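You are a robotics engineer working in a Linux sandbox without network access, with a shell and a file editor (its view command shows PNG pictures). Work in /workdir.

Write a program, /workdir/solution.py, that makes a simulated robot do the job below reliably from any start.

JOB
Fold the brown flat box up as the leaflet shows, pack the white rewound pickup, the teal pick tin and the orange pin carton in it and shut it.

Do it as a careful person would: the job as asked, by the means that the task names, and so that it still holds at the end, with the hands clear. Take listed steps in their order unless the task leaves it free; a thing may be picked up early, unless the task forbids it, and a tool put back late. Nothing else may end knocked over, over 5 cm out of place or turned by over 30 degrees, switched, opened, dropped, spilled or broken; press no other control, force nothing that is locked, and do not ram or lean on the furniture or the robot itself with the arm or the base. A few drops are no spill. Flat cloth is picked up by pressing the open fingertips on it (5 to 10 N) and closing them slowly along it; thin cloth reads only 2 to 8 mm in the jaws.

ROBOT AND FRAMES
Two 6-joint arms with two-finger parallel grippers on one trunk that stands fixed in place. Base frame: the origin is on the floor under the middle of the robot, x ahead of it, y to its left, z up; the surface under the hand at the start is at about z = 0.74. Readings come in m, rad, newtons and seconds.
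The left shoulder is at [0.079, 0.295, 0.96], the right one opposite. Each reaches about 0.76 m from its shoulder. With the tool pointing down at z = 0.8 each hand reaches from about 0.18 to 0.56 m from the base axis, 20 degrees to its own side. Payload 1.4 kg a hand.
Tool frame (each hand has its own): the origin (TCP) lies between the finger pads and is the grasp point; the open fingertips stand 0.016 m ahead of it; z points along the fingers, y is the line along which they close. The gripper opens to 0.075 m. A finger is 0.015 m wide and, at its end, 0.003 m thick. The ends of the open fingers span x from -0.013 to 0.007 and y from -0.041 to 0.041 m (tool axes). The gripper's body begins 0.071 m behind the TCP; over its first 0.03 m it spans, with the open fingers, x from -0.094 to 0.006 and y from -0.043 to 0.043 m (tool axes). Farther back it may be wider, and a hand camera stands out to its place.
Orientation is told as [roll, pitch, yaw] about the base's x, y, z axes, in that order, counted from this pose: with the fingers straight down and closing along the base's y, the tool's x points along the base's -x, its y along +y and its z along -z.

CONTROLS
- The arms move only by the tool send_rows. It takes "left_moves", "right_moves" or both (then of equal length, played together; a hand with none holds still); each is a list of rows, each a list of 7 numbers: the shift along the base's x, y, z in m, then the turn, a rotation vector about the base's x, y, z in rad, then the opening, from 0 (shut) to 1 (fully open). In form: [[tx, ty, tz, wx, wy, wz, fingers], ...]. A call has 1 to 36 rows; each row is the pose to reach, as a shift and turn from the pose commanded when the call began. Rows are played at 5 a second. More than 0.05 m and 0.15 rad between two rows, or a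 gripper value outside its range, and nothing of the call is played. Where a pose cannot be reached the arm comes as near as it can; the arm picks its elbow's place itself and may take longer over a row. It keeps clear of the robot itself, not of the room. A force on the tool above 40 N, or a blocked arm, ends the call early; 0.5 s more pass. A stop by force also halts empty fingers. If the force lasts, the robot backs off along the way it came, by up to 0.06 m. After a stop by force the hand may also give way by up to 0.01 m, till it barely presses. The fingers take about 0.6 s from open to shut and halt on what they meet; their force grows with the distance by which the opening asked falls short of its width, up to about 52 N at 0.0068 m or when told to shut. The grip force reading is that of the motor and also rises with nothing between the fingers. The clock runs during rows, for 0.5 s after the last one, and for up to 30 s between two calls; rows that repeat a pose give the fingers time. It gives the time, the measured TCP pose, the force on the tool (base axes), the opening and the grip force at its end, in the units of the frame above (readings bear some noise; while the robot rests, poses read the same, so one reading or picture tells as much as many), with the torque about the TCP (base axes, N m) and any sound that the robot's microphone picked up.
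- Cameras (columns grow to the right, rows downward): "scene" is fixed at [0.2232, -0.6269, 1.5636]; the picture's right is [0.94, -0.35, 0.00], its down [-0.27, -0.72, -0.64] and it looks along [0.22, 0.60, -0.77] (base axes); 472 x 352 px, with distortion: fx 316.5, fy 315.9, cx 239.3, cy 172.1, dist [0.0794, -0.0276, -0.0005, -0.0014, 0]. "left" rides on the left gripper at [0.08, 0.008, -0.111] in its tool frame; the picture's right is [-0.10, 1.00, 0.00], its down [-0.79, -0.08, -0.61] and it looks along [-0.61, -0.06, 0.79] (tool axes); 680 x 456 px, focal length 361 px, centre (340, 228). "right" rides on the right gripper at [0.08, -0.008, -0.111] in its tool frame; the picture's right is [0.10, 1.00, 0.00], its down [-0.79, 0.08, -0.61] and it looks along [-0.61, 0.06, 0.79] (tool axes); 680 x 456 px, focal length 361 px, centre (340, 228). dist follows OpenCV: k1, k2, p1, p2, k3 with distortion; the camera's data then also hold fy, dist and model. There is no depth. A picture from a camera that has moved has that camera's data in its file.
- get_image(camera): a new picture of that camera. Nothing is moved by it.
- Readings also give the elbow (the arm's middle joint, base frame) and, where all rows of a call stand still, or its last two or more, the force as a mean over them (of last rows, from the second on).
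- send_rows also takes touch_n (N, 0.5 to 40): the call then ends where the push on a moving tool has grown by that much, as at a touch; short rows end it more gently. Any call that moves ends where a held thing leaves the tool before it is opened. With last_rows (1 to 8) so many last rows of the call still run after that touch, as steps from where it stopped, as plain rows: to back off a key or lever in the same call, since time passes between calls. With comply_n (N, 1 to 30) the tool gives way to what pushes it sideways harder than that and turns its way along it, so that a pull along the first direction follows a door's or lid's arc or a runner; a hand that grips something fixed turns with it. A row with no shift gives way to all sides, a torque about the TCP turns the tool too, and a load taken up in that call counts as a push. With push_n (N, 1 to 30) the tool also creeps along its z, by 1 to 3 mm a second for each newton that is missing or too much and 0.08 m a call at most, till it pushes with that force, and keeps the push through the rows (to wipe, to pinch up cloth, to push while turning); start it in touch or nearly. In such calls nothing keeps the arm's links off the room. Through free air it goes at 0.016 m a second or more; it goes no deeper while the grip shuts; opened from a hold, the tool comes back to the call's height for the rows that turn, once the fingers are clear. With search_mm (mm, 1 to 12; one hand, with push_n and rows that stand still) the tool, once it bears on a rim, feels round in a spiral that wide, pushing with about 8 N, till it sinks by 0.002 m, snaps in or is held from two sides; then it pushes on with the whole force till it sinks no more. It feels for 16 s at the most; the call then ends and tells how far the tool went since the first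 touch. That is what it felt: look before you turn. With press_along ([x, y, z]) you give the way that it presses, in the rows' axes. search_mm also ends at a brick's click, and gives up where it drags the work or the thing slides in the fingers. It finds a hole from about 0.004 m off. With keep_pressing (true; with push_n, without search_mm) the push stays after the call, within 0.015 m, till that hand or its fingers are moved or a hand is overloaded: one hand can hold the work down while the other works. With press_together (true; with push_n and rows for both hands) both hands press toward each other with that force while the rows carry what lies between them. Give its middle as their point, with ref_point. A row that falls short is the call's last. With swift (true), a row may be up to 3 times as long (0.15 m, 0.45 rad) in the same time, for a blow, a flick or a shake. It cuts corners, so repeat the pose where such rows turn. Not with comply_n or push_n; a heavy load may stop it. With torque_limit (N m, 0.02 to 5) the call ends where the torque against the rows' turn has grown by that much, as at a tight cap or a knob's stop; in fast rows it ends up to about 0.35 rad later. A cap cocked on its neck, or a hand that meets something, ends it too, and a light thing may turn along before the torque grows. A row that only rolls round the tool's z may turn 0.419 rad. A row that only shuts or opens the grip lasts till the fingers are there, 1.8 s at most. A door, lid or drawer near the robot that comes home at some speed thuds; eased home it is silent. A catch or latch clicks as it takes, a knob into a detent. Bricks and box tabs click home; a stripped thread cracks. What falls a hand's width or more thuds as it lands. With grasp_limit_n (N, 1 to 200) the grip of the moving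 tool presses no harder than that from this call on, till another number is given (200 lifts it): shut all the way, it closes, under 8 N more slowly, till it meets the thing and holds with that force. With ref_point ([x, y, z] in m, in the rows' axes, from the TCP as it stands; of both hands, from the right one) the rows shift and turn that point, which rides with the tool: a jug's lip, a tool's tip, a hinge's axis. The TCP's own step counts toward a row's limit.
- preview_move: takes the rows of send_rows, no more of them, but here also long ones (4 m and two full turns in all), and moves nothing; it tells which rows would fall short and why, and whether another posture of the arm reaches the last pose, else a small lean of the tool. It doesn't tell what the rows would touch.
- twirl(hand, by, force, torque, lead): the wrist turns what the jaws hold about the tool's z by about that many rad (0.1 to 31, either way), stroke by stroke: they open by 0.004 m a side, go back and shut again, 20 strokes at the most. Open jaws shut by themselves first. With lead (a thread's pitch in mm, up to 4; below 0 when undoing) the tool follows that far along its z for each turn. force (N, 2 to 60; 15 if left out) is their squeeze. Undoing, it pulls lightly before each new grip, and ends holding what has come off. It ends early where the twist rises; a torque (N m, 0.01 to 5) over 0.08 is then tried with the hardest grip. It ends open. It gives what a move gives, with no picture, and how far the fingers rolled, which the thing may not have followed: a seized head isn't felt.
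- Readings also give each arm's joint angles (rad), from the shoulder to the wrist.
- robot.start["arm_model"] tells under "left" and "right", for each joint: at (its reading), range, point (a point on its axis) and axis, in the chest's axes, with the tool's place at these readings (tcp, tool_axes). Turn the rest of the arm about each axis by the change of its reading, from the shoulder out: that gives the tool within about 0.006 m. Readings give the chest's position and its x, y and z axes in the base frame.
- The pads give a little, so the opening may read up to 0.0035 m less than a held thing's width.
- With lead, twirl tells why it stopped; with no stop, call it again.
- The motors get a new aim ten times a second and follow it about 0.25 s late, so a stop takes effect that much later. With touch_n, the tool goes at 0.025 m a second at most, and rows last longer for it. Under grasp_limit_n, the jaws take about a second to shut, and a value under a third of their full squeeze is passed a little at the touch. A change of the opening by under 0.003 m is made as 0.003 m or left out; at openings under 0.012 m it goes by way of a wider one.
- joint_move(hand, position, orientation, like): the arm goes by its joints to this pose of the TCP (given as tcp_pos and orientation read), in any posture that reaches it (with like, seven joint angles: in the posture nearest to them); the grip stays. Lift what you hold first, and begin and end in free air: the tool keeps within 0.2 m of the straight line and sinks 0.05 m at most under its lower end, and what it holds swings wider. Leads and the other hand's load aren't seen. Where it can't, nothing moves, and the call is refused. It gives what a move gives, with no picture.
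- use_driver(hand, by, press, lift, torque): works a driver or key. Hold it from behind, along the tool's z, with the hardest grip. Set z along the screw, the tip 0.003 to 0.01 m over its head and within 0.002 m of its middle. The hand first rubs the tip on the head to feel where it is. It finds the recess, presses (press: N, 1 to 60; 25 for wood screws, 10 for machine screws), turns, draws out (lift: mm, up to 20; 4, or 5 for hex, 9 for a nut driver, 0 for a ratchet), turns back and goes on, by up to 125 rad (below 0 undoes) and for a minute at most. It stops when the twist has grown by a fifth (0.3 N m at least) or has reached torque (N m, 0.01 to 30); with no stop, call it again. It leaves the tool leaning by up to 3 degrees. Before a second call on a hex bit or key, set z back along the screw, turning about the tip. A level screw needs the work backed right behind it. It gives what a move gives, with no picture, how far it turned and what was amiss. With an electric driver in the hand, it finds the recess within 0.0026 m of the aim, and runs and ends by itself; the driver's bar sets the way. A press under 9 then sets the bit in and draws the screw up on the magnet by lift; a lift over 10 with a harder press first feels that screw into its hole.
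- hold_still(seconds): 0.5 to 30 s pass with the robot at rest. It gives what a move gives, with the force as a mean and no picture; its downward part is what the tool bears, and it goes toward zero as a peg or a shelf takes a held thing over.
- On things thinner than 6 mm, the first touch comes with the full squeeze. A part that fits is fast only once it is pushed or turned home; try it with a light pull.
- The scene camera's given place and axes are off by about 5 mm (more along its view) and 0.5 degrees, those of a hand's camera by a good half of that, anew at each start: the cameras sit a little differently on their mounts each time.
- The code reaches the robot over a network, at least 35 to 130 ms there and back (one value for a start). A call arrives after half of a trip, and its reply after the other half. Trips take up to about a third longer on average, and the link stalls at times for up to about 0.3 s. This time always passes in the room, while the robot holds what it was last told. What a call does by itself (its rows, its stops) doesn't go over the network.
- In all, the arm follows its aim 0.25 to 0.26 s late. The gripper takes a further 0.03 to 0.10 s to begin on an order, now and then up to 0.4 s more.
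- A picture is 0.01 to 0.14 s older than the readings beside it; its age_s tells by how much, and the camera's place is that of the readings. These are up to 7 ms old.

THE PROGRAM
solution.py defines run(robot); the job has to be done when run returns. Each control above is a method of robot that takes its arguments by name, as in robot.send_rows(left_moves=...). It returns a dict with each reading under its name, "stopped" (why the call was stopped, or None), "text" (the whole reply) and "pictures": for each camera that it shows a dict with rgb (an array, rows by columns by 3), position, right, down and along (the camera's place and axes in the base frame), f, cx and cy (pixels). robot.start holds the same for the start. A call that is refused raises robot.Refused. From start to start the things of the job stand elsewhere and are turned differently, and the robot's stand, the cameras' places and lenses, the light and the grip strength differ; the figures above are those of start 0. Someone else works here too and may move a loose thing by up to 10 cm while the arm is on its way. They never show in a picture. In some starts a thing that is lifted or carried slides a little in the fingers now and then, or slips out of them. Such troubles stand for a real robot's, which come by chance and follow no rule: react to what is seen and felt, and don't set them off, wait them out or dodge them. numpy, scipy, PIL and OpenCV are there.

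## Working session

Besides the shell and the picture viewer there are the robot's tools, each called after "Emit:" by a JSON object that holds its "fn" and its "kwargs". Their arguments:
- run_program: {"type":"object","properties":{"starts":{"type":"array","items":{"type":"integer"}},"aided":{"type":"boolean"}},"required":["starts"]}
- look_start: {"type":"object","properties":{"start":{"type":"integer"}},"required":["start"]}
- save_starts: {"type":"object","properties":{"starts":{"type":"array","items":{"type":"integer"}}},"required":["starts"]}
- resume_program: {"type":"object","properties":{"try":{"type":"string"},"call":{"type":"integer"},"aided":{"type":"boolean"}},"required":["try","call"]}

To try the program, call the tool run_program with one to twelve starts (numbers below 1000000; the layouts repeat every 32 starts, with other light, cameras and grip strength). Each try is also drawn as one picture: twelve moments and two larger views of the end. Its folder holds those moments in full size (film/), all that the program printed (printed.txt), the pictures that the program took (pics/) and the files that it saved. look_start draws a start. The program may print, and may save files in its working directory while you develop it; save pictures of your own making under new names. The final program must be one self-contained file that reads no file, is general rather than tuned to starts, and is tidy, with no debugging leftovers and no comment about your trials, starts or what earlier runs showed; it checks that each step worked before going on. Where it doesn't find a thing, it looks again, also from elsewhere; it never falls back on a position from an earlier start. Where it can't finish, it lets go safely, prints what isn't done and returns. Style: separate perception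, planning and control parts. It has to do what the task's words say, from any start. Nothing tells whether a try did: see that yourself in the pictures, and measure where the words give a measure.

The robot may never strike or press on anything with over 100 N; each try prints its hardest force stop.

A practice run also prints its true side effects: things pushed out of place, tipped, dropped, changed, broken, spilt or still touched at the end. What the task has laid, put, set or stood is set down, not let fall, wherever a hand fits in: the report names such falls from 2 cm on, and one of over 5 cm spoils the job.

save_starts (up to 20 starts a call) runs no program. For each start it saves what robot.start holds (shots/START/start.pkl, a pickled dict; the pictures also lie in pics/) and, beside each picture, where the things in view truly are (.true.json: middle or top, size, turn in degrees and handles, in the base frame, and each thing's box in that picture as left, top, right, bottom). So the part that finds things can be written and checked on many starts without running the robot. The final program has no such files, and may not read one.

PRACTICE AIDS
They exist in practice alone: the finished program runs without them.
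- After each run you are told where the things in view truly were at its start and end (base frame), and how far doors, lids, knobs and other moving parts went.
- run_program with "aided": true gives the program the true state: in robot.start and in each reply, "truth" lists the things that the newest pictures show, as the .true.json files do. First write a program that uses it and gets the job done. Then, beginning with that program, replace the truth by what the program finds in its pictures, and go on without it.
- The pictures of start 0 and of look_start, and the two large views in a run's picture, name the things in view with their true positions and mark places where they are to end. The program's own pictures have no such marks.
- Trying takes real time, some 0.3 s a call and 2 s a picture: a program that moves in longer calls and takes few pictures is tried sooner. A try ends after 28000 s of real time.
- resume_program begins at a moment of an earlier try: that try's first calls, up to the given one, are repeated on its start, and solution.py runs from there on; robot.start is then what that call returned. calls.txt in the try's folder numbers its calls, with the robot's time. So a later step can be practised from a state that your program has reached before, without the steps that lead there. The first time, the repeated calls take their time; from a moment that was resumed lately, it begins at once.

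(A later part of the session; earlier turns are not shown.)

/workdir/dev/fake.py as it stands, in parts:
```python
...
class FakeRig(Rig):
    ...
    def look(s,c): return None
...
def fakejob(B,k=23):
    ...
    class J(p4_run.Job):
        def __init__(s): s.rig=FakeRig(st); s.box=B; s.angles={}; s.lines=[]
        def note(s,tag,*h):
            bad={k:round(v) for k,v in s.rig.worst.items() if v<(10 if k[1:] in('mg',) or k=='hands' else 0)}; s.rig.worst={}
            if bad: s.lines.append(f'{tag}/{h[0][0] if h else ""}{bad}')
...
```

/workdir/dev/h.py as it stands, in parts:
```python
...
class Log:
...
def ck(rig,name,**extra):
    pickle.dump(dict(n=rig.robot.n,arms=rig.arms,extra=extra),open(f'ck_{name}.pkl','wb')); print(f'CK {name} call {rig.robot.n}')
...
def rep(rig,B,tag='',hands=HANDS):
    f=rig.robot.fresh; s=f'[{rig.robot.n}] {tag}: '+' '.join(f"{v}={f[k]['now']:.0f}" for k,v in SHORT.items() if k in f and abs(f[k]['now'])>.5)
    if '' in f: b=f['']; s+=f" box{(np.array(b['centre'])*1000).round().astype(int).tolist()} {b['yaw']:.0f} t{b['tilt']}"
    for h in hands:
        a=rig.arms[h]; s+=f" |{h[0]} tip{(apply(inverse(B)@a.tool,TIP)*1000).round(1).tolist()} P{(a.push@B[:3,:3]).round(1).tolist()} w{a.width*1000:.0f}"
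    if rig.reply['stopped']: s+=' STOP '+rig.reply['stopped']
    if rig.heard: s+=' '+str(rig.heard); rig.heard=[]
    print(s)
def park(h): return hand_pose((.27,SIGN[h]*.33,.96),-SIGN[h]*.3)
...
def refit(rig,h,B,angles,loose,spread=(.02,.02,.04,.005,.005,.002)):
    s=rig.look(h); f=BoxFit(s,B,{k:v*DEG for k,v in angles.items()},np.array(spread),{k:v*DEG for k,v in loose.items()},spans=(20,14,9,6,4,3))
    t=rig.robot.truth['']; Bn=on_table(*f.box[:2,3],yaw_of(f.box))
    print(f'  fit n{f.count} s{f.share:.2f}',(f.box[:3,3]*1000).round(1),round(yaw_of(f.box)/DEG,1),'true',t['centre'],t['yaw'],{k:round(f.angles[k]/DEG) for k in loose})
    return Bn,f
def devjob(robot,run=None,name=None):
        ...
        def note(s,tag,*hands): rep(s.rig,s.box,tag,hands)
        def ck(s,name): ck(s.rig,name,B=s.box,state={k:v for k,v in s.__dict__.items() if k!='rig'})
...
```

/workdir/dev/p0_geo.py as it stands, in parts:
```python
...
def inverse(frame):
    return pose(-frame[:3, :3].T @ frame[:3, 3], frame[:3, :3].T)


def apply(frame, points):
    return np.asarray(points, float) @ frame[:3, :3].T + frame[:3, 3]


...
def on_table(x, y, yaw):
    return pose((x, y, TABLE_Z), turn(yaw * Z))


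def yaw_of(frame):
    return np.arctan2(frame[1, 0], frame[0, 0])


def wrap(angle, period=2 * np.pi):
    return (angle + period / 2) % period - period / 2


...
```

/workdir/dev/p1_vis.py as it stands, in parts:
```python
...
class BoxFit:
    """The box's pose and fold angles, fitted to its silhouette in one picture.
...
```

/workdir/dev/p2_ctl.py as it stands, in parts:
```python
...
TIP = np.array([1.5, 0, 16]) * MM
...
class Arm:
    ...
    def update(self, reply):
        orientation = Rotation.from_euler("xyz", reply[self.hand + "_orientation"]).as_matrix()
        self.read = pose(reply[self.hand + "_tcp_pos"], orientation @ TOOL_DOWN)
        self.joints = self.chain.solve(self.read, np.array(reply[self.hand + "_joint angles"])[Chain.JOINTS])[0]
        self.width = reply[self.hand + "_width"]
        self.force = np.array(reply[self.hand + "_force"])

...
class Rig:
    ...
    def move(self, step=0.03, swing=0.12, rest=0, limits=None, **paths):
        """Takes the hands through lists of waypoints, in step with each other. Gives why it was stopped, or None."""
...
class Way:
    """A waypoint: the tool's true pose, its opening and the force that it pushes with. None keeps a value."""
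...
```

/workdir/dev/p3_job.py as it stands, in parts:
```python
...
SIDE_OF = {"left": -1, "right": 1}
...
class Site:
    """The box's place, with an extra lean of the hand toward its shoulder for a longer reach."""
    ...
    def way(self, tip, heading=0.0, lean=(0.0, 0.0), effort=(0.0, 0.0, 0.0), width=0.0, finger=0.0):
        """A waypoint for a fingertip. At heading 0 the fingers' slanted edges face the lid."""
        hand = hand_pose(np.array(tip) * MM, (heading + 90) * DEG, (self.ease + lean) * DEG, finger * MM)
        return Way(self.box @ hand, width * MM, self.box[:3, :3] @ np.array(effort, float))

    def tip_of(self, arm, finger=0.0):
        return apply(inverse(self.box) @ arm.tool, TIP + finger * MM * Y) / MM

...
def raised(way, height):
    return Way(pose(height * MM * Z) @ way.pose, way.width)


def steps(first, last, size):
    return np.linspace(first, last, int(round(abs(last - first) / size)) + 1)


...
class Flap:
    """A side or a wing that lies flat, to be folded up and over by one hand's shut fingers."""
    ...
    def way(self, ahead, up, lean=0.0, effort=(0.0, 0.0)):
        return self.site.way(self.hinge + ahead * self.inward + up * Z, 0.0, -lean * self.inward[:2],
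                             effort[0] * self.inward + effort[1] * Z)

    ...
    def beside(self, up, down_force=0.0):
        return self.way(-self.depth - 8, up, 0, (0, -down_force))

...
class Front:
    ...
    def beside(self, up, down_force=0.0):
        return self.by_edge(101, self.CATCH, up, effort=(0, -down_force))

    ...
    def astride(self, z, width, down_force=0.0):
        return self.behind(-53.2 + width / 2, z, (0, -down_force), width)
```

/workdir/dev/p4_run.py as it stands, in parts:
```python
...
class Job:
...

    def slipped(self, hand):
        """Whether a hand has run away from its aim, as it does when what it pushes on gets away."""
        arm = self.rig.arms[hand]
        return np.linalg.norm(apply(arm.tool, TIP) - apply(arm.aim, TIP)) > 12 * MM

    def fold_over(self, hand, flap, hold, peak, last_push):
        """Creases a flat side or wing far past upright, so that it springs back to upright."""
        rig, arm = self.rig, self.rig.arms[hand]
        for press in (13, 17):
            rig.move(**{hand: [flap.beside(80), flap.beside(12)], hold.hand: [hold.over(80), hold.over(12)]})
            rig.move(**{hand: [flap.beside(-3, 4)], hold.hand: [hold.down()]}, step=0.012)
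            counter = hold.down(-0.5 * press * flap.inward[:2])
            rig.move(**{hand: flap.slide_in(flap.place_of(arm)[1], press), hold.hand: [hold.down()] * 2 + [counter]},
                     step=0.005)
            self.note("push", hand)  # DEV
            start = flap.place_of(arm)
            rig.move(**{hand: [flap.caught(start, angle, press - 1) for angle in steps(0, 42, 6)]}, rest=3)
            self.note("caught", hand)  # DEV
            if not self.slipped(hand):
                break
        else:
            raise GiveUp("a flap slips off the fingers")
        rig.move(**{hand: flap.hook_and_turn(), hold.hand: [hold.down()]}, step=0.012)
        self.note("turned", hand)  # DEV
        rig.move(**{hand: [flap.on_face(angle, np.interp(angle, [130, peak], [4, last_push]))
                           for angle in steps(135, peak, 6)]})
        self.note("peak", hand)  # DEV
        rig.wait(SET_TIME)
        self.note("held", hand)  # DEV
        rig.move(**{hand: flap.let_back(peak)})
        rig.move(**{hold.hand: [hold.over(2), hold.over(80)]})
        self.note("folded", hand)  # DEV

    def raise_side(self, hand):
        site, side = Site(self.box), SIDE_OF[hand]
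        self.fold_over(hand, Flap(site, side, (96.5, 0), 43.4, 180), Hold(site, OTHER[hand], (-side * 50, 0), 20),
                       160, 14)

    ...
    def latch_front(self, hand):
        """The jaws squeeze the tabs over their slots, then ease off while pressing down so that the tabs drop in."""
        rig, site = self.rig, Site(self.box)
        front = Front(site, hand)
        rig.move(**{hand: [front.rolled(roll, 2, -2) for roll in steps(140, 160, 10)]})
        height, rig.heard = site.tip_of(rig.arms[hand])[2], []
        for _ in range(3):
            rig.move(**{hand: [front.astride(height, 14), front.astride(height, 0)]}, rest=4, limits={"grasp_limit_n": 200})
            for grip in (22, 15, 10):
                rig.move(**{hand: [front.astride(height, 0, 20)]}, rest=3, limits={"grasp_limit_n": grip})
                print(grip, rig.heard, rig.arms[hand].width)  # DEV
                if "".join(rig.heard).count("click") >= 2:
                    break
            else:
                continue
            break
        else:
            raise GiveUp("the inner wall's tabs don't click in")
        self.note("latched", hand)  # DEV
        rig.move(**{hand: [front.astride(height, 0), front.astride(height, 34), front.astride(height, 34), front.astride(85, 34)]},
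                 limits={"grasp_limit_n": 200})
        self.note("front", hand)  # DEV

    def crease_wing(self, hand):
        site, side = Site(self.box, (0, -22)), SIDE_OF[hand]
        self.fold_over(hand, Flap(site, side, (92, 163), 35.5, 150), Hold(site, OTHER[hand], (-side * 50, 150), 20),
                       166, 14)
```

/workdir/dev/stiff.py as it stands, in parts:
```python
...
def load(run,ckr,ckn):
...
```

Emit:
{"fn": "resume_program", "kwargs": {"try": "038_start23", "call": 76, "aided": true}}

```text
start 23: the program ran to its end; ended at 291 s after 26 calls; force stops 0; side effects: flat box lid is still touched; picture: runs/040_start23/film.png
truly, at the start (base frame, m): brown flat box middle [0.388, -0.02, 0.741], turned -92.0 degrees; white rewound pickup middle [0.276, 0.185, 0.749], turned 19.0 degrees; brown flat box inside top [0.39, -0.02, 0.743], turned -92.0 degrees; teal pick tin middle [0.32, -0.238, 0.748], turned 25.0 degrees; orange pin carton middle [0.537, -0.254, 0.748], turned -43.0 degrees; brown flat box left front ear middle [0.311, 0.1, 0.741], turned to -0.0 degrees (shut 90.0, open 0.0); brown flat box inner wall middle [0.261, -0.016, 0.741], turned to -0.0 degrees (shut 90.0, open 0.0); brown flat box wall top middle [0.285, -0.017, 0.741], turned to -0.0 degrees (shut 90.0, open 0.0); brown flat box front wall middle [0.31, -0.018, 0.741], turned to -0.0 degrees (shut 90.0, open 0.0); brown flat box left side middle [0.392, 0.098, 0.741], turned to 0.0 degrees (shut 90.0, open 0.0); brown flat box right front ear middle [0.304, -0.136, 0.741], turned to -0.0 degrees (shut 90.0, open 0.0); brown flat box right side middle [0.384, -0.138, 0.741], turned to 0.0 degrees (shut 90.0, open 0.0); brown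 flat box left back ear middle [0.469, 0.095, 0.741], turned to 0.0 degrees (shut 90.0, open 0.0); brown flat box back wall middle [0.466, -0.023, 0.741], turned to -0.0 degrees (shut 90.0, open 0.0); brown flat box right back ear middle [0.462, -0.14, 0.741], turned to 0.0 degrees (shut 90.0, open 0.0); small valve middle [0.358, -0.379, 0.778], turned -90.0 degrees
truly, at the end (base frame, m): brown flat box middle [0.39, -0.016, 0.742], turned -92.0 degrees; white rewound pickup middle [0.276, 0.185, 0.749], turned 19.0 degrees; brown flat box inside top [0.392, -0.016, 0.743], turned -92.0 degrees; teal pick tin middle [0.32, -0.238, 0.748], turned 25.0 degrees; orange pin carton middle [0.537, -0.254, 0.748], turned -43.0 degrees; brown flat box lid middle [0.542, -0.021, 0.741], turned to 0.2 degrees (shut 90.0, open 0.0); brown flat box right lid wing middle [0.54, -0.129, 0.743], turned to 7.9 degrees (shut 90.0, open 0.0); brown flat box lid flap middle [0.61, -0.024, 0.742], turned to 0.3 degrees (shut 90.0, open 0.0); brown flat box back wall middle [0.469, -0.019, 0.741], turned to -0.2 degrees (shut 90.0, open 0.0); brown flat box right back ear middle [0.444, -0.091, 0.763], turned to 82.7 degrees (shut 90.0, open 0.0); brown flat box left lid wing middle [0.548, 0.086, 0.742], turned to 0.2 degrees (shut 90.0, open 0.0); brown flat box left back ear middle [0.448, 0.054, 0.763], turned to 84.6 degrees (shut 90.0, open 0.0); brown flat box right side middle [0.387, -0.113, 0.763], turned to 90.1 degrees (shut 90.0, open 0.0); brown flat box left side middle [0.394, 0.08, 0.763], turned to 90.0 degrees (shut 90.0, open 0.0); box leaflet middle [0.741, -0.065, 0.873], turned -93.0 degrees; brown flat box right front ear middle [0.335, -0.084, 0.763], turned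 to 89.6 degrees (shut 90.0, open 0.0)
truly, parts that move: brown flat box left front ear turns from 90 (shut) to 0 (open) degrees: -0 at the start, -0 to 90 on the way, 89.5 at the end; brown flat box inner wall turns from 90 (shut) to 0 (open) degrees: -0 at the start, -0 to 108.9 on the way, 97.7 at the end; brown flat box wall top turns from 90 (shut) to 0 (open) degrees: -0 at the start, -0 to 98.4 on the way, 81.2 at the end; brown flat box front wall turns from 90 (shut) to 0 (open) degrees: -0 at the start, -0 to 90.6 on the way, 89.4 at the end; brown flat box left side turns from 90 (shut) to 0 (open) degrees: 0 at the start, 0 to 90.1 on the way, 90 at the end; brown flat box right front ear turns from 90 (shut) to 0 (open) degrees: -0 at the start, -0 to 90 on the way, 89.6 at the end; brown flat box right side turns from 90 (shut) to 0 (open) degrees: 0 at the start, 0 to 90.4 on the way, 90.1 at the end; brown flat box left back ear turns from 90 (shut) to 0 (open) degrees: 0 at the start, 0 to 85 on the way, 84.6 at the end
22 [] 0.0152
15 [] 0.0152
10 [] 0.0155
22 [] 0.0089
15 ['heard: click, click'] 0.0092
[84] latched: LS=90 RS=90 lfe=90 rfe=90 lbe=85 rbe=83 FW=90 top=81 IW=99 box[392, -17, 742] -92 t1 |r tip[39.3, -55.7, 13.2] P[1.0, -0.6, -12.7] w9 ['heard: click, click']
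[85] front: LS=90 RS=90 lfe=90 rfe=90 lbe=85 rbe=83 FW=89 top=81 IW=98 box[391, -17, 742] -92 t0 |r tip[36.4, -52.7, 83.0] P[0.3, -0.3, 2.2] w34
CK front call 85
[88] push: LS=90 RS=90 lfe=90 lbe=85 rbe=83 top=81 IW=98 box[391, -17, 742] -92 t0 |r tip[115.4, 156.0, -1.0] P[-11.7, 2.1, -8.3] w0
[89] caught: LS=90 RS=90 lfe=90 lbe=85 rbe=83 top=81 IW=98 box[391, -17, 742] -92 t0 |r tip[108.5, 156.3, 16.7] P[-12.1, 0.3, -2.1] w0
[90] turned: LS=90 RS=90 lfe=90 lbe=85 rbe=83 IW=98 box[391, -17, 742] -92 t0 |r tip[68.5, 160.0, 23.0] P[-0.3, 0.1, -0.7] w0
[91] peak: LS=90 RS=90 lfe=90 rfe=90 lbe=85 rbe=83 IW=98 box[391, -17, 742] -92 t0 |r tip[63.2, 147.8, 0.2] P[-0.9, 0.9, -8.6] w0
[92] held: LS=90 RS=90 lfe=90 rfe=90 lbe=85 rbe=83 IW=98 box[391, -17, 742] -92 t0 |r tip[63.4, 147.8, -0.0] P[-1.0, 1.1, -8.9] w0
[94] folded: LS=90 RS=90 lfe=90 lbe=85 rbe=83 top=81 box[392, -18, 742] -92 t0 |r tip[116.3, 163.6, 76.9] P[0.0, -0.1, -0.0] w0
[97] push: LS=90 RS=90 rfe=90 lbe=85 rbe=83 top=81 IW=98 box[392, -18, 742] -92 t0 |l tip[-105.3, 157.1, 0.3] P[9.3, 2.0, -7.3] w0
[98] caught: LS=90 RS=90 rfe=90 lbe=85 rbe=83 IW=98 box[392, -17, 742] -92 t0 |l tip[-54.1, 158.8, 25.0] P[0.2, 0.8, -1.8] w0
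[101] push: LS=90 RS=90 rfe=90 lbe=85 rbe=83 IW=98 box[390, -17, 742] -92 t0 |l tip[-67.7, 157.1, 3.6] P[1.8, 0.2, -1.8] w0
[102] caught: LS=90 RS=90 rfe=90 lbe=85 rbe=83 IW=98 box[390, -16, 742] -92 t0 |l tip[-6.0, 153.1, 24.2] P[-0.8, -0.3, 0.8] w0
GIVEUP a flap slips off the fingers
```

```bash
cd /workdir; cat dev/lg.py; cat > dev/trace.py <<'E'
import sys; sys.path.insert(0,'/workdir/dev')
from h import *
# trace.py run ckrun ckname hand first last
run,ckrun,name,hand,a,b=sys.argv[1:7]
d=pickle.load(open(f'/workdir/runs/{ckrun}/ck_{name}.pkl','rb')); arm=d['arms'][hand]; B=d['extra']['B']
L=pickle.load(open(f'/workdir/runs/{run}/log.pkl','rb')); n0=int(sys.argv[7]) if len(sys.argv)>7 else 0
for i,(n,k,o) in enumerate(L):
    if int(a)<=i+n0<=int(b) and n!='get_image':
        arm.update(o); print(i+n0,n,o['time'],(apply(inverse(B)@arm.tool,TIP)*1000).round(1),arm.force@B[:3,:3],round(arm.width*1000,1),o[hand+'_gripper_force'],o.get('stopped'))
E
python dev/trace.py 040_start23 040_start23 front right 77 89 76;  python dev/trace.py 040_start23 040_start23 front left 95 98 76; ls runs/040_start23/film
```

```text
import sys; from h import *
run,ckr,ckn,hand,a,b=sys.argv[1:7]
d=pickle.load(open(f'/workdir/runs/{ckr}/ck_{ckn}.pkl','rb')); B=d['extra']['B']; A=d['arms'][hand]
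for i,(n,k,o) in enumerate(pickle.load(open(f'/workdir/runs/{run}/log.pkl','rb'))[int(a):int(b)]):
    if 'time' in o:
        A.update(o); z=(inverse(B)@A.tool)[:3,2]; print(i+int(a),n,o['time'],apply(inverse(B)@A.tool,TIP)*1000,z*57.3,A.force@B[:3,:3],o['stopped'],len(k.get(hand+'_moves',[])))
77 send_rows 226.7 [ 33.4 -52.4  18.8] [ 2.2 -0.1 16.7] 20.4 9.5 None
78 send_rows 228.5 [ 33.8 -53.3  20.9] [-0.2 -1.1  6.2] 14.8 58.1 None
79 send_rows 230.7 [ 39.3 -58.5  12.8] [ 0.9 -1.9 28.7] 15.2 24.9 None
80 send_rows 232.1 [ 39.7 -58.1  12.8] [ 1.2 -2.  26.3] 15.2 18.3 None
81 send_rows 233.5 [ 39.1 -58.2  12.8] [-0.2  0.3 25.3] 15.5 12.7 None
82 send_rows 236.5 [ 33.7 -56.6  19.4] [-0.8  1.2  1.2] 8.5 55.8 None
83 send_rows 238.7 [ 38.9 -60.3  12.8] [ 0.1 -0.9 26.4] 8.9 26.1 None
84 send_rows 240.1 [ 38.2 -60.5  13.2] [ 0.5  0.2 27. ] 9.2 18.5 None
85 send_rows 243.3 [ 35.2 -57.7  83. ] [ 0.5  0.  -0.6] 33.7 0.1 None
86 send_rows 247.5 [133.4 162.2  13.2] [ 0.4 -0.7  1.4] 0.0 45.0 None
87 send_rows 249.2 [136.3 158.3  -1.3] [ 0.1 -3.9 11.5] 0.0 44.0 None
88 send_rows 251.0 [115.4 156.   -1. ] [11.8 -8.1 12.7] 0.0 44.5 None
89 send_rows 254.1 [108.5 156.3  16.7] [12.5 -0.1  1.2] 0.0 44.3 None
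95 send_rows 274.5 [-135.2  161.9   14.9] [-0.5 -1.3  1.3] 0.0 39.8 None
96 send_rows 276.1 [-137.6  157.8   -0.8] [ 2.6  1.9 12.7] 0.0 40.0 None
97 send_rows 277.9 [-105.3  157.1    0.3] [-8.6 -4.8  4.2] 0.0 39.8 None
98 send_rows 281.0 [-54.1 158.8  25. ] [-2.8 -4.6 -0.1] 0.0 39.5 None
00_211s.png
01_224s.png
02_224s.png
03_236s.png
04_236s.png
05_249s.png
06_249s.png
07_262s.png
08_262s.png
09_278s.png
10_278s.png
11_291s.png
```

View /workdir/runs/040_start23/film.png

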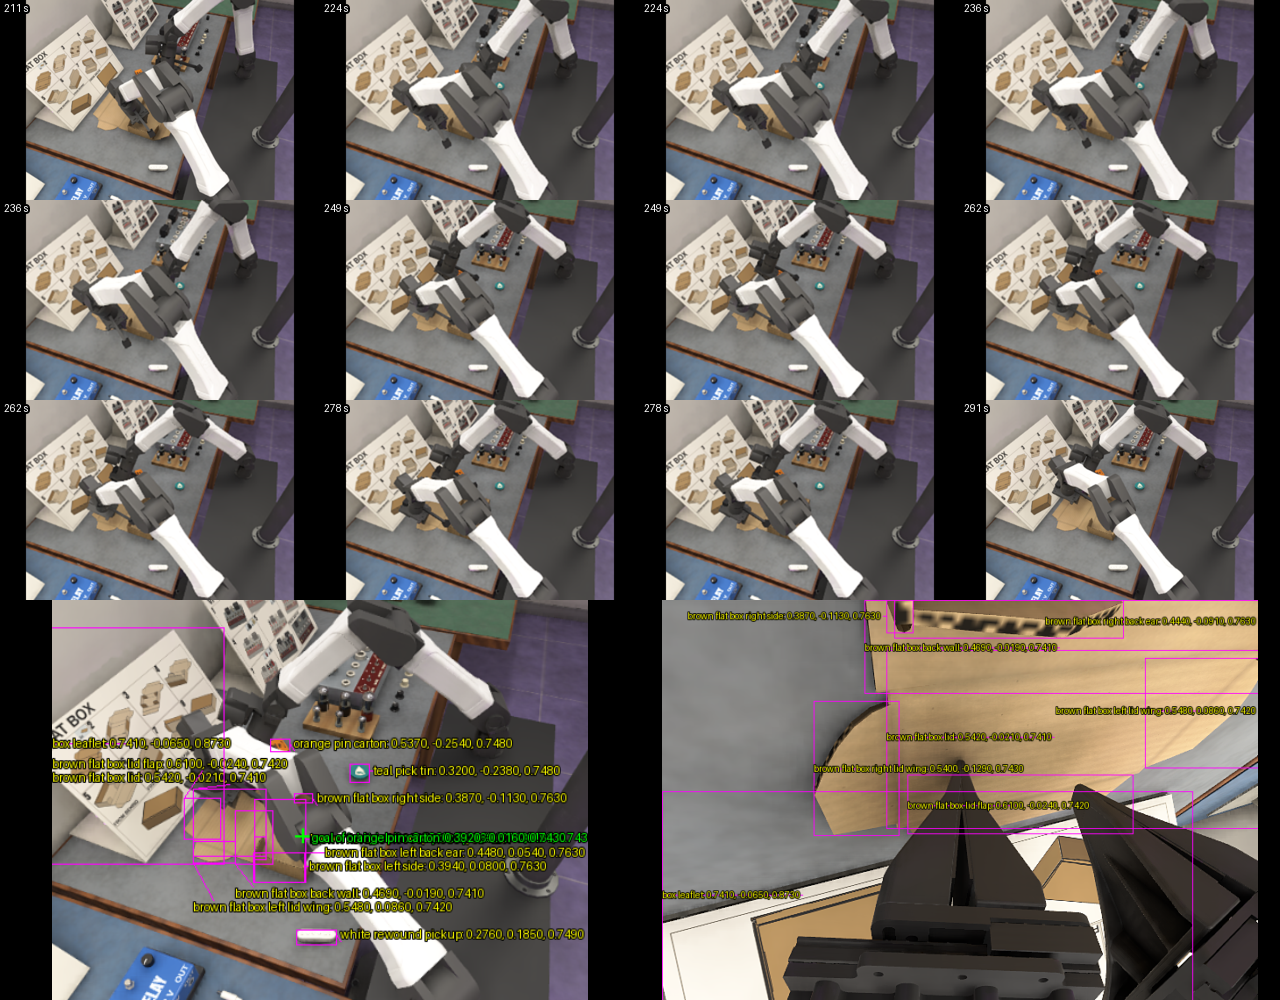

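```bash
cd /workdir; cat > solution.py <<'E'
import sys; sys.path.insert(0,'/workdir/dev')
from h import *
from p3_job import *
@main
def run(robot):
    j=devjob(robot,'040_start23','front'); rig=j.rig
    ang={'left side':90,'right side':90,'left front ear':90,'right front ear':90,'left back ear':84,'right back ear':84,'front':89.5,'top':81,'inner':98}
    rig.move(right=[Way(park('right'),0)],left=[Way(park('left'),0)])
    for hand in ('left','right'):
        side=SIDE_OF[hand]; site=Site(j.box,(0,-22))
        flap=Flap(site, side, (92, 163), 35.5, 150)
        for up in (60,12):
            rig.move(**{hand:[flap.beside(80),flap.beside(up)]},rest=1)
            B,f=refit(rig,hand,j.box,ang,{'right wing':10,'left wing':5,'back':3})
            print('   tip in fit',(apply(inverse(f.box)@rig.arms[hand].tool,TIP)*1000).round(1),'believed',site.tip_of(rig.arms[hand]).round(1))
        s2=Site(j.box)
        for w in (s2.way((side*148,0,30)),s2.way((side*36,-53,80),side*90,(side*20,0))):
            rig.move(**{hand:[raised(flap.beside(12),70),raised(w,50),w]},rest=1)
            B,f=refit(rig,hand,j.box,ang,{'right wing':10,'left wing':5,'back':3})
            print('   tip in fit',(apply(inverse(f.box)@rig.arms[hand].tool,TIP)*1000).round(1),'believed',site.tip_of(rig.arms[hand]).round(1))
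        rig.move(**{hand:[raised(w,50),Way(park(hand),0)]})
E
```

```text
(no output)
```

Emit:
{"fn": "resume_program", "kwargs": {"try": "040_start23", "call": 85, "aided": true}}

```text
start 23: the program ran to its end; ended at 289 s after 19 calls; force stops 0; side effects: none; picture: runs/041_start23/film.png
truly, at the start (base frame, m): brown flat box middle [0.388, -0.02, 0.741], turned -92.0 degrees; white rewound pickup middle [0.276, 0.185, 0.749], turned 19.0 degrees; brown flat box inside top [0.39, -0.02, 0.743], turned -92.0 degrees; teal pick tin middle [0.32, -0.238, 0.748], turned 25.0 degrees; orange pin carton middle [0.537, -0.254, 0.748], turned -43.0 degrees; brown flat box left front ear middle [0.311, 0.1, 0.741], turned to -0.0 degrees (shut 90.0, open 0.0); brown flat box inner wall middle [0.261, -0.016, 0.741], turned to -0.0 degrees (shut 90.0, open 0.0); brown flat box wall top middle [0.285, -0.017, 0.741], turned to -0.0 degrees (shut 90.0, open 0.0); brown flat box front wall middle [0.31, -0.018, 0.741], turned to -0.0 degrees (shut 90.0, open 0.0); brown flat box left side middle [0.392, 0.098, 0.741], turned to 0.0 degrees (shut 90.0, open 0.0); brown flat box right front ear middle [0.304, -0.136, 0.741], turned to -0.0 degrees (shut 90.0, open 0.0); brown flat box right side middle [0.384, -0.138, 0.741], turned to 0.0 degrees (shut 90.0, open 0.0); brown flat box left back ear middle [0.469, 0.095, 0.741], turned to 0.0 degrees (shut 90.0, open 0.0); brown flat box back wall middle [0.466, -0.023, 0.741], turned to -0.0 degrees (shut 90.0, open 0.0); brown flat box right back ear middle [0.462, -0.14, 0.741], turned to 0.0 degrees (shut 90.0, open 0.0); small valve middle [0.358, -0.379, 0.778], turned -90.0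 degrees
truly, at the end (base frame, m): brown flat box middle [0.391, -0.017, 0.742], turned -92.0 degrees; white rewound pickup middle [0.276, 0.185, 0.749], turned 19.0 degrees; brown flat box inside top [0.393, -0.017, 0.743], turned -92.0 degrees; teal pick tin middle [0.32, -0.238, 0.748], turned 25.0 degrees; orange pin carton middle [0.537, -0.254, 0.748], turned -43.0 degrees; small valve middle [0.358, -0.379, 0.778], turned -90.0 degrees; rectifier valve middle [0.358, -0.431, 0.794], turned -55.0 degrees; small valve middle [0.42, -0.379, 0.778], turned -90.0 degrees; white power plug middle [0.377, 0.326, 0.745], turned 90.0 degrees; power valve middle [0.42, -0.431, 0.788], turned -70.0 degrees; valve block middle [0.42, -0.405, 0.749], turned -90.0 degrees; small valve middle [0.482, -0.379, 0.778], turned -90.0 degrees; black amplifier knob middle [0.3, -0.52, 0.749], turned -130.0 degrees; power valve middle [0.482, -0.431, 0.788], turned -120.0 degrees; brown flat box right side middle [0.389, -0.113, 0.763], turned to 90.1 degrees (shut 90.0, open 0.0); black amplifier knob middle [0.3, -0.58, 0.749], turned -105.0 degrees
truly, parts that move: brown flat box left front ear turns from 90 (shut) to 0 (open) degrees: -0 at the start, -0 to 90 on the way, 89.6 at the end; brown flat box inner wall turns from 90 (shut) to 0 (open) degrees: -0 at the start, -0 to 108.9 on the way, 97.8 at the end; brown flat box wall top turns from 90 (shut) to 0 (open) degrees: -0 at the start, -0 to 98.4 on the way, 81.2 at the end; brown flat box front wall turns from 90 (shut) to 0 (open) degrees: -0 at the start, -0 to 90.6 on the way, 89.4 at the end; brown flat box left side turns from 90 (shut) to 0 (open) degrees: 0 at the start, 0 to 90.1 on the way, 90 at the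 end; brown flat box right front ear turns from 90 (shut) to 0 (open) degrees: -0 at the start, -0 to 90 on the way, 89.6 at the end; brown flat box right side turns from 90 (shut) to 0 (open) degrees: 0 at the start, 0 to 90.4 on the way, 90.1 at the end; brown flat box left back ear turns from 90 (shut) to 0 (open) degrees: 0 at the start, 0 to 85 on the way, 84.6 at the end
  fit n73 s1.00 [387.4 -10.9 738.7] -90.2 true [0.391, -0.017, 0.742] -92.0 {'right wing': 0, 'left wing': -1, 'back': 0}
   tip in fit [-123.4  171.6   64.5] believed [-134.   164.3   63.3]
  fit n74 s1.03 [385.4 -12.6 739.1] -89.8 true [0.391, -0.017, 0.742] -92.0 {'right wing': 0, 'left wing': 1, 'back': 0}
   tip in fit [-123.2  174.    14.5] believed [-133.7  163.5   14.5]
  fit n84 s0.86 [385.9 -11.2 739. ] -90.8 true [0.391, -0.017, 0.742] -92.0 {'right wing': 0, 'left wing': 0, 'back': 0}
   tip in fit [-141.5    9.1   30.5] believed [-147.     1.    30.4]
  fit n87 s0.78 [386.7 -12.2 739.8] -90.6 true [0.391, -0.017, 0.742] -92.0 {'right wing': 1, 'left wing': 0, 'back': -1}
   tip in fit [-33.5 -46.9  81.9] believed [-36.6 -52.7  81.5]
  fit n71 s1.00 [388.6 -11.1 739.2] -90.6 true [0.391, -0.017, 0.742] -92.0 {'right wing': -1, 'left wing': 0, 'back': 0}
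   tip in fit [144.7 162.   63.1] believed [134.6 163.1  62.5]
  fit n69 s1.06 [389.6 -10.6 738.8] -90.7 true [0.391, -0.017, 0.742] -92.0 {'right wing': 0, 'left wing': 0, 'back': 0}
   tip in fit [144.7 161.   15.9] believed [134.7 162.6  14.6]
  fit n66 s0.81 [387.7 -10.9 739.7] -90.4 true [0.391, -0.017, 0.742] -92.0 {'right wing': 0, 'left wing': 0, 'back': 0}
   tip in fit [154.7  -1.5  31.4] believed [148.5  -0.5  32.1]
  fit n87 s0.98 [387.5 -10.7 738.3] -90.6 true [0.391, -0.017, 0.742] -92.0 {'right wing': 0, 'left wing': 1, 'back': 0}
   tip in fit [ 38.6 -48.4  82.8] believed [ 34.2 -51.3  80.7]
```

```bash
cd /workdir
python - <<'E'
p='/workdir/dev/p4_run.py'; s=open(p).read()
s=s.replace('''    def slipped(self, hand):''','''    def locate(self, hand, *loose):
        """Fits the box anew in a hand's picture, with the named folds left free."""
        angles = {name: angle * DEG for name, angle in self.angles.items()}
        fit = BoxFit(self.rig.look(hand), self.box, angles, np.array([0.02, 0.02, 0.04, 0.006, 0.006, 0.002]),
                     {name: 8 * DEG for name in loose}, (20, 14, 9, 6, 4, 3))
        print("  fit", fit.count, round(fit.share, 2), apply(inverse(self.box), fit.box[:3, 3]) / MM, round(wrap(yaw_of(fit.box) - yaw_of(self.box)) / DEG, 1), {name: round(fit.angles[name] / DEG) for name in loose})  # DEV
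        self.box = on_table(*fit.box[:2, 3], yaw_of(fit.box))
        self.angles.update({name: fit.angles[name] / DEG for name in loose})

    def slipped(self, hand):''')
s=s.replace("def fold_over(self, hand, flap, hold, peak, last_push):","def fold_over(self, hand, flap, hold, catch, peak, last_push):")
s=s.replace("steps(0, 42, 6)","steps(0, catch, 6)").replace("                       160, 14)","                       42, 160, 14)")
s=s.replace("""        site, side = Site(self.box, (0, -22)), SIDE_OF[hand]
""","""        side = SIDE_OF[hand]
        self.rig.move(**{hand: [Site(self.box, (0, -22)).way((side * 135, 163, 80))]}, rest=1)
        self.locate(hand)
        site = Site(self.box, (0, -22))
""")
s=s.replace("                       166, 14)","                       54, 166, 14)\n        self.angles[hand + \" wing\"] = 95")
s=s.replace("[front.astride(height, 14), front.astride(height, 0)]","[front.astride(height + 2, 14), front.astride(height + 6, 0)]")
open(p,'w').write(s)
p='/workdir/dev/h.py'; s=open(p).read()
s=s.replace("f=rig.robot.fresh; s=","f=rig.robot.fresh; s=")
s+='''
FRONT_DONE={'left side':90,'right side':90,'left front ear':90,'right front ear':90,'left back ear':84,'right back ear':84,'front':89.5,'top':81,'inner':98}
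'''
open(p,'w').write(s)
p='/workdir/dev/fake.py'; s=open(p).read()
s=s.replace("        def note(s,tag,*h):","        def locate(s,*a,**k): pass\n        def note(s,tag,*h):")
open(p,'w').write(s)
E
cat > solution.py <<'E'
import sys; sys.path.insert(0,'/workdir/dev')
from h import *
from p3_job import *
@main
def run(robot):
    j=devjob(robot,'038_start23','r130'); j.angles=dict(FRONT_DONE)
    j.latch_front('right'); j.locate('right'); j.ck('front')
    for h in ('right','left'): j.crease_wing(h)
    j.ck('wings')
E
```

```text
(no output)
```

Emit:
{"fn": "resume_program", "kwargs": {"try": "038_start23", "call": 76, "aided": true}}

```text
start 23: the program ran to its end; ended at 304 s after 35 calls; force stops 0; side effects: flat box lid is still touched; flat box left dust is still touched; picture: runs/042_start23/film.png
truly, at the start (base frame, m): brown flat box middle [0.388, -0.02, 0.741], turned -92.0 degrees; white rewound pickup middle [0.276, 0.185, 0.749], turned 19.0 degrees; brown flat box inside top [0.39, -0.02, 0.743], turned -92.0 degrees; teal pick tin middle [0.32, -0.238, 0.748], turned 25.0 degrees; orange pin carton middle [0.537, -0.254, 0.748], turned -43.0 degrees; brown flat box left front ear middle [0.311, 0.1, 0.741], turned to -0.0 degrees (shut 90.0, open 0.0); brown flat box inner wall middle [0.261, -0.016, 0.741], turned to -0.0 degrees (shut 90.0, open 0.0); brown flat box wall top middle [0.285, -0.017, 0.741], turned to -0.0 degrees (shut 90.0, open 0.0); brown flat box front wall middle [0.31, -0.018, 0.741], turned to -0.0 degrees (shut 90.0, open 0.0); brown flat box left side middle [0.392, 0.098, 0.741], turned to 0.0 degrees (shut 90.0, open 0.0); brown flat box right front ear middle [0.304, -0.136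, 0.741], turned to -0.0 degrees (shut 90.0, open 0.0); brown flat box right side middle [0.384, -0.138, 0.741], turned to 0.0 degrees (shut 90.0, open 0.0); brown flat box left back ear middle [0.469, 0.095, 0.741], turned to 0.0 degrees (shut 90.0, open 0.0); brown flat box back wall middle [0.466, -0.023, 0.741], turned to -0.0 degrees (shut 90.0, open 0.0); brown flat box right back ear middle [0.462, -0.14, 0.741], turned to 0.0 degrees (shut 90.0, open 0.0); small valve middle [0.358, -0.379, 0.778], turned -90.0 degrees
truly, at the end (base frame, m): brown flat box middle [0.384, -0.033, 0.742], turned -95.0 degrees; white rewound pickup middle [0.276, 0.185, 0.749], turned 19.0 degrees; teal pick tin middle [0.32, -0.238, 0.748], turned 25.0 degrees; orange pin carton middle [0.537, -0.254, 0.748], turned -43.0 degrees; brown flat box left lid wing middle [0.544, 0.038, 0.755], turned to 122.4 degrees (shut 90.0, open 0.0); brown flat box lid middle [0.534, -0.045, 0.741], turned to 0.1 degrees (shut 90.0, open 0.0); brown flat box right lid wing middle [0.53, -0.134, 0.757], turned to 101.3 degrees (shut 90.0, open 0.0); brown flat box back wall middle [0.462, -0.039, 0.741], turned to -0.1 degrees (shut 90.0, open 0.0); brown flat box lid flap middle [0.603, -0.051, 0.741], turned to 0.3 degrees (shut 90.0, open 0.0); brown flat box left back ear middle [0.445, 0.034, 0.763], turned to 84.5 degrees (shut 90.0, open 0.0); brown flat box right back ear middle [0.434, -0.11, 0.763], turned to 82.6 degrees (shut 90.0, open 0.0); brown flat box left side middle [0.392, 0.063, 0.763], turned to 90.0 degrees (shut 90.0, open 0.0); brown flat box front wall middle [0.327, -0.028, 0.763], turned to 89.4 degrees (shut 90.0, open 0.0); box leaflet middle [0.741, -0.065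, 0.873], turned -93.0 degrees; small valve middle [0.482, -0.379, 0.778], turned -90.0 degrees; small valve middle [0.42, -0.379, 0.778], turned -90.0 degrees
truly, parts that move: brown flat box left front ear turns from 90 (shut) to 0 (open) degrees: -0 at the start, -0 to 90 on the way, 89.5 at the end; brown flat box inner wall turns from 90 (shut) to 0 (open) degrees: -0 at the start, -0 to 110.9 on the way, 98.4 at the end; brown flat box wall top turns from 90 (shut) to 0 (open) degrees: -0 at the start, -0 to 98.4 on the way, 80.6 at the end; brown flat box front wall turns from 90 (shut) to 0 (open) degrees: -0 at the start, -0 to 90.6 on the way, 89.4 at the end; brown flat box left side turns from 90 (shut) to 0 (open) degrees: 0 at the start, 0 to 90.1 on the way, 90 at the end; brown flat box right front ear turns from 90 (shut) to 0 (open) degrees: -0 at the start, -0 to 90 on the way, 89.6 at the end; brown flat box right side turns from 90 (shut) to 0 (open) degrees: 0 at the start, 0 to 90.4 on the way, 90.1 at the end; brown flat box left back ear turns from 90 (shut) to 0 (open) degrees: 0 at the start, 0 to 85 on the way, 84.5 at the end
22 [] 0.0118
15 [] 0.0122
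10 [] 0.0133
22 [] 0.0089
15 [] 0.0089
10 [] 0.0089
22 [] 0.0089
15 ['heard: click, click'] 0.0092
[88] latched: LS=90 RS=90 lfe=90 rfe=90 lbe=84 rbe=83 FW=90 top=81 IW=100 box[386, -25, 742] -92 t0 |r tip[43.9, -60.3, 12.4] P[0.5, 0.1, -13.1] w9 ['heard: click, click']
[89] front: LS=90 RS=90 lfe=90 rfe=90 lbe=84 rbe=83 FW=89 top=80 IW=98 box[387, -25, 741] -92 t0 |r tip[34.5, -53.6, 83.0] P[0.7, -0.2, 2.4] w34
  fit 104 0.92 [ 1.8 -3.1 -1.6] 0.0 {}
CK front call 90
  fit 74 1.0 [ 2.9  2.3 -0.7] -0.6 {}
[95] push: LS=90 RS=90 lfe=90 lbe=84 rbe=83 IW=98 box[387, -25, 742] -92 t0 |r tip[125.2, 155.5, -1.4] P[-13.3, 3.2, -10.2] w0
[96] caught: LS=90 RS=90 lfe=90 lbe=84 rbe=83 IW=98 rw=34 box[387, -25, 742] -92 t0 |r tip[115.2, 156.9, 20.0] P[-11.5, -0.3, -3.4] w0
[97] turned: LS=90 RS=90 lfe=90 lbe=84 rbe=83 lw=1 rw=127 box[387, -25, 742] -92 t0 |r tip[75.9, 162.3, 23.0] P[-2.2, -0.8, -0.6] w0
[98] peak: LS=90 RS=90 lfe=90 lbe=84 rbe=83 IW=98 lw=1 rw=172 box[387, -25, 742] -92 t0 |r tip[65.2, 159.3, 3.1] P[-1.6, -1.1, -8.7] w0
[99] held: LS=90 RS=90 lfe=90 lbe=84 rbe=83 IW=98 lw=1 rw=172 box[387, -25, 742] -92 t0 |r tip[65.2, 159.2, 2.9] P[-1.6, -1.2, -8.5] w0
[101] folded: LS=90 RS=90 lfe=90 lbe=84 rbe=83 lw=1 rw=101 box[388, -26, 742] -92 t0 |r tip[117.6, 161.4, 77.7] P[-0.4, 0.4, -1.0] w0
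  fit 74 1.0 [-1.  -0.1 -1.3] 0.9 {}
[106] push: LS=90 lfe=90 lbe=84 rbe=83 FW=89 top=81 IW=98 rw=101 box[388, -26, 742] -92 t0 |l tip[-119.9, 154.9, -2.9] P[12.0, 3.0, -8.7] w0
[107] caught: LS=90 lfe=90 lbe=84 rbe=83 FW=89 top=81 IW=98 lw=30 rw=101 box[388, -26, 742] -92 t0 |l tip[-114.4, 155.2, 16.6] P[12.1, -0.9, -2.3] w0
[110] push: LS=90 lfe=90 lbe=84 rbe=83 FW=89 top=81 IW=98 lw=17 rw=101 box[384, -33, 742] -95 t0 |l tip[-104.8, 155.0, -1.9] P[12.5, 1.6, -6.1] w0
[111] caught: LS=90 lfe=90 lbe=84 rbe=83 FW=89 top=81 IW=98 lw=122 rw=101 box[384, -33, 742] -95 t0 |l tip[-63.5, 153.5, 17.2] P[4.9, -1.0, -1.9] w0
GIVEUP a flap slips off the fingers
```

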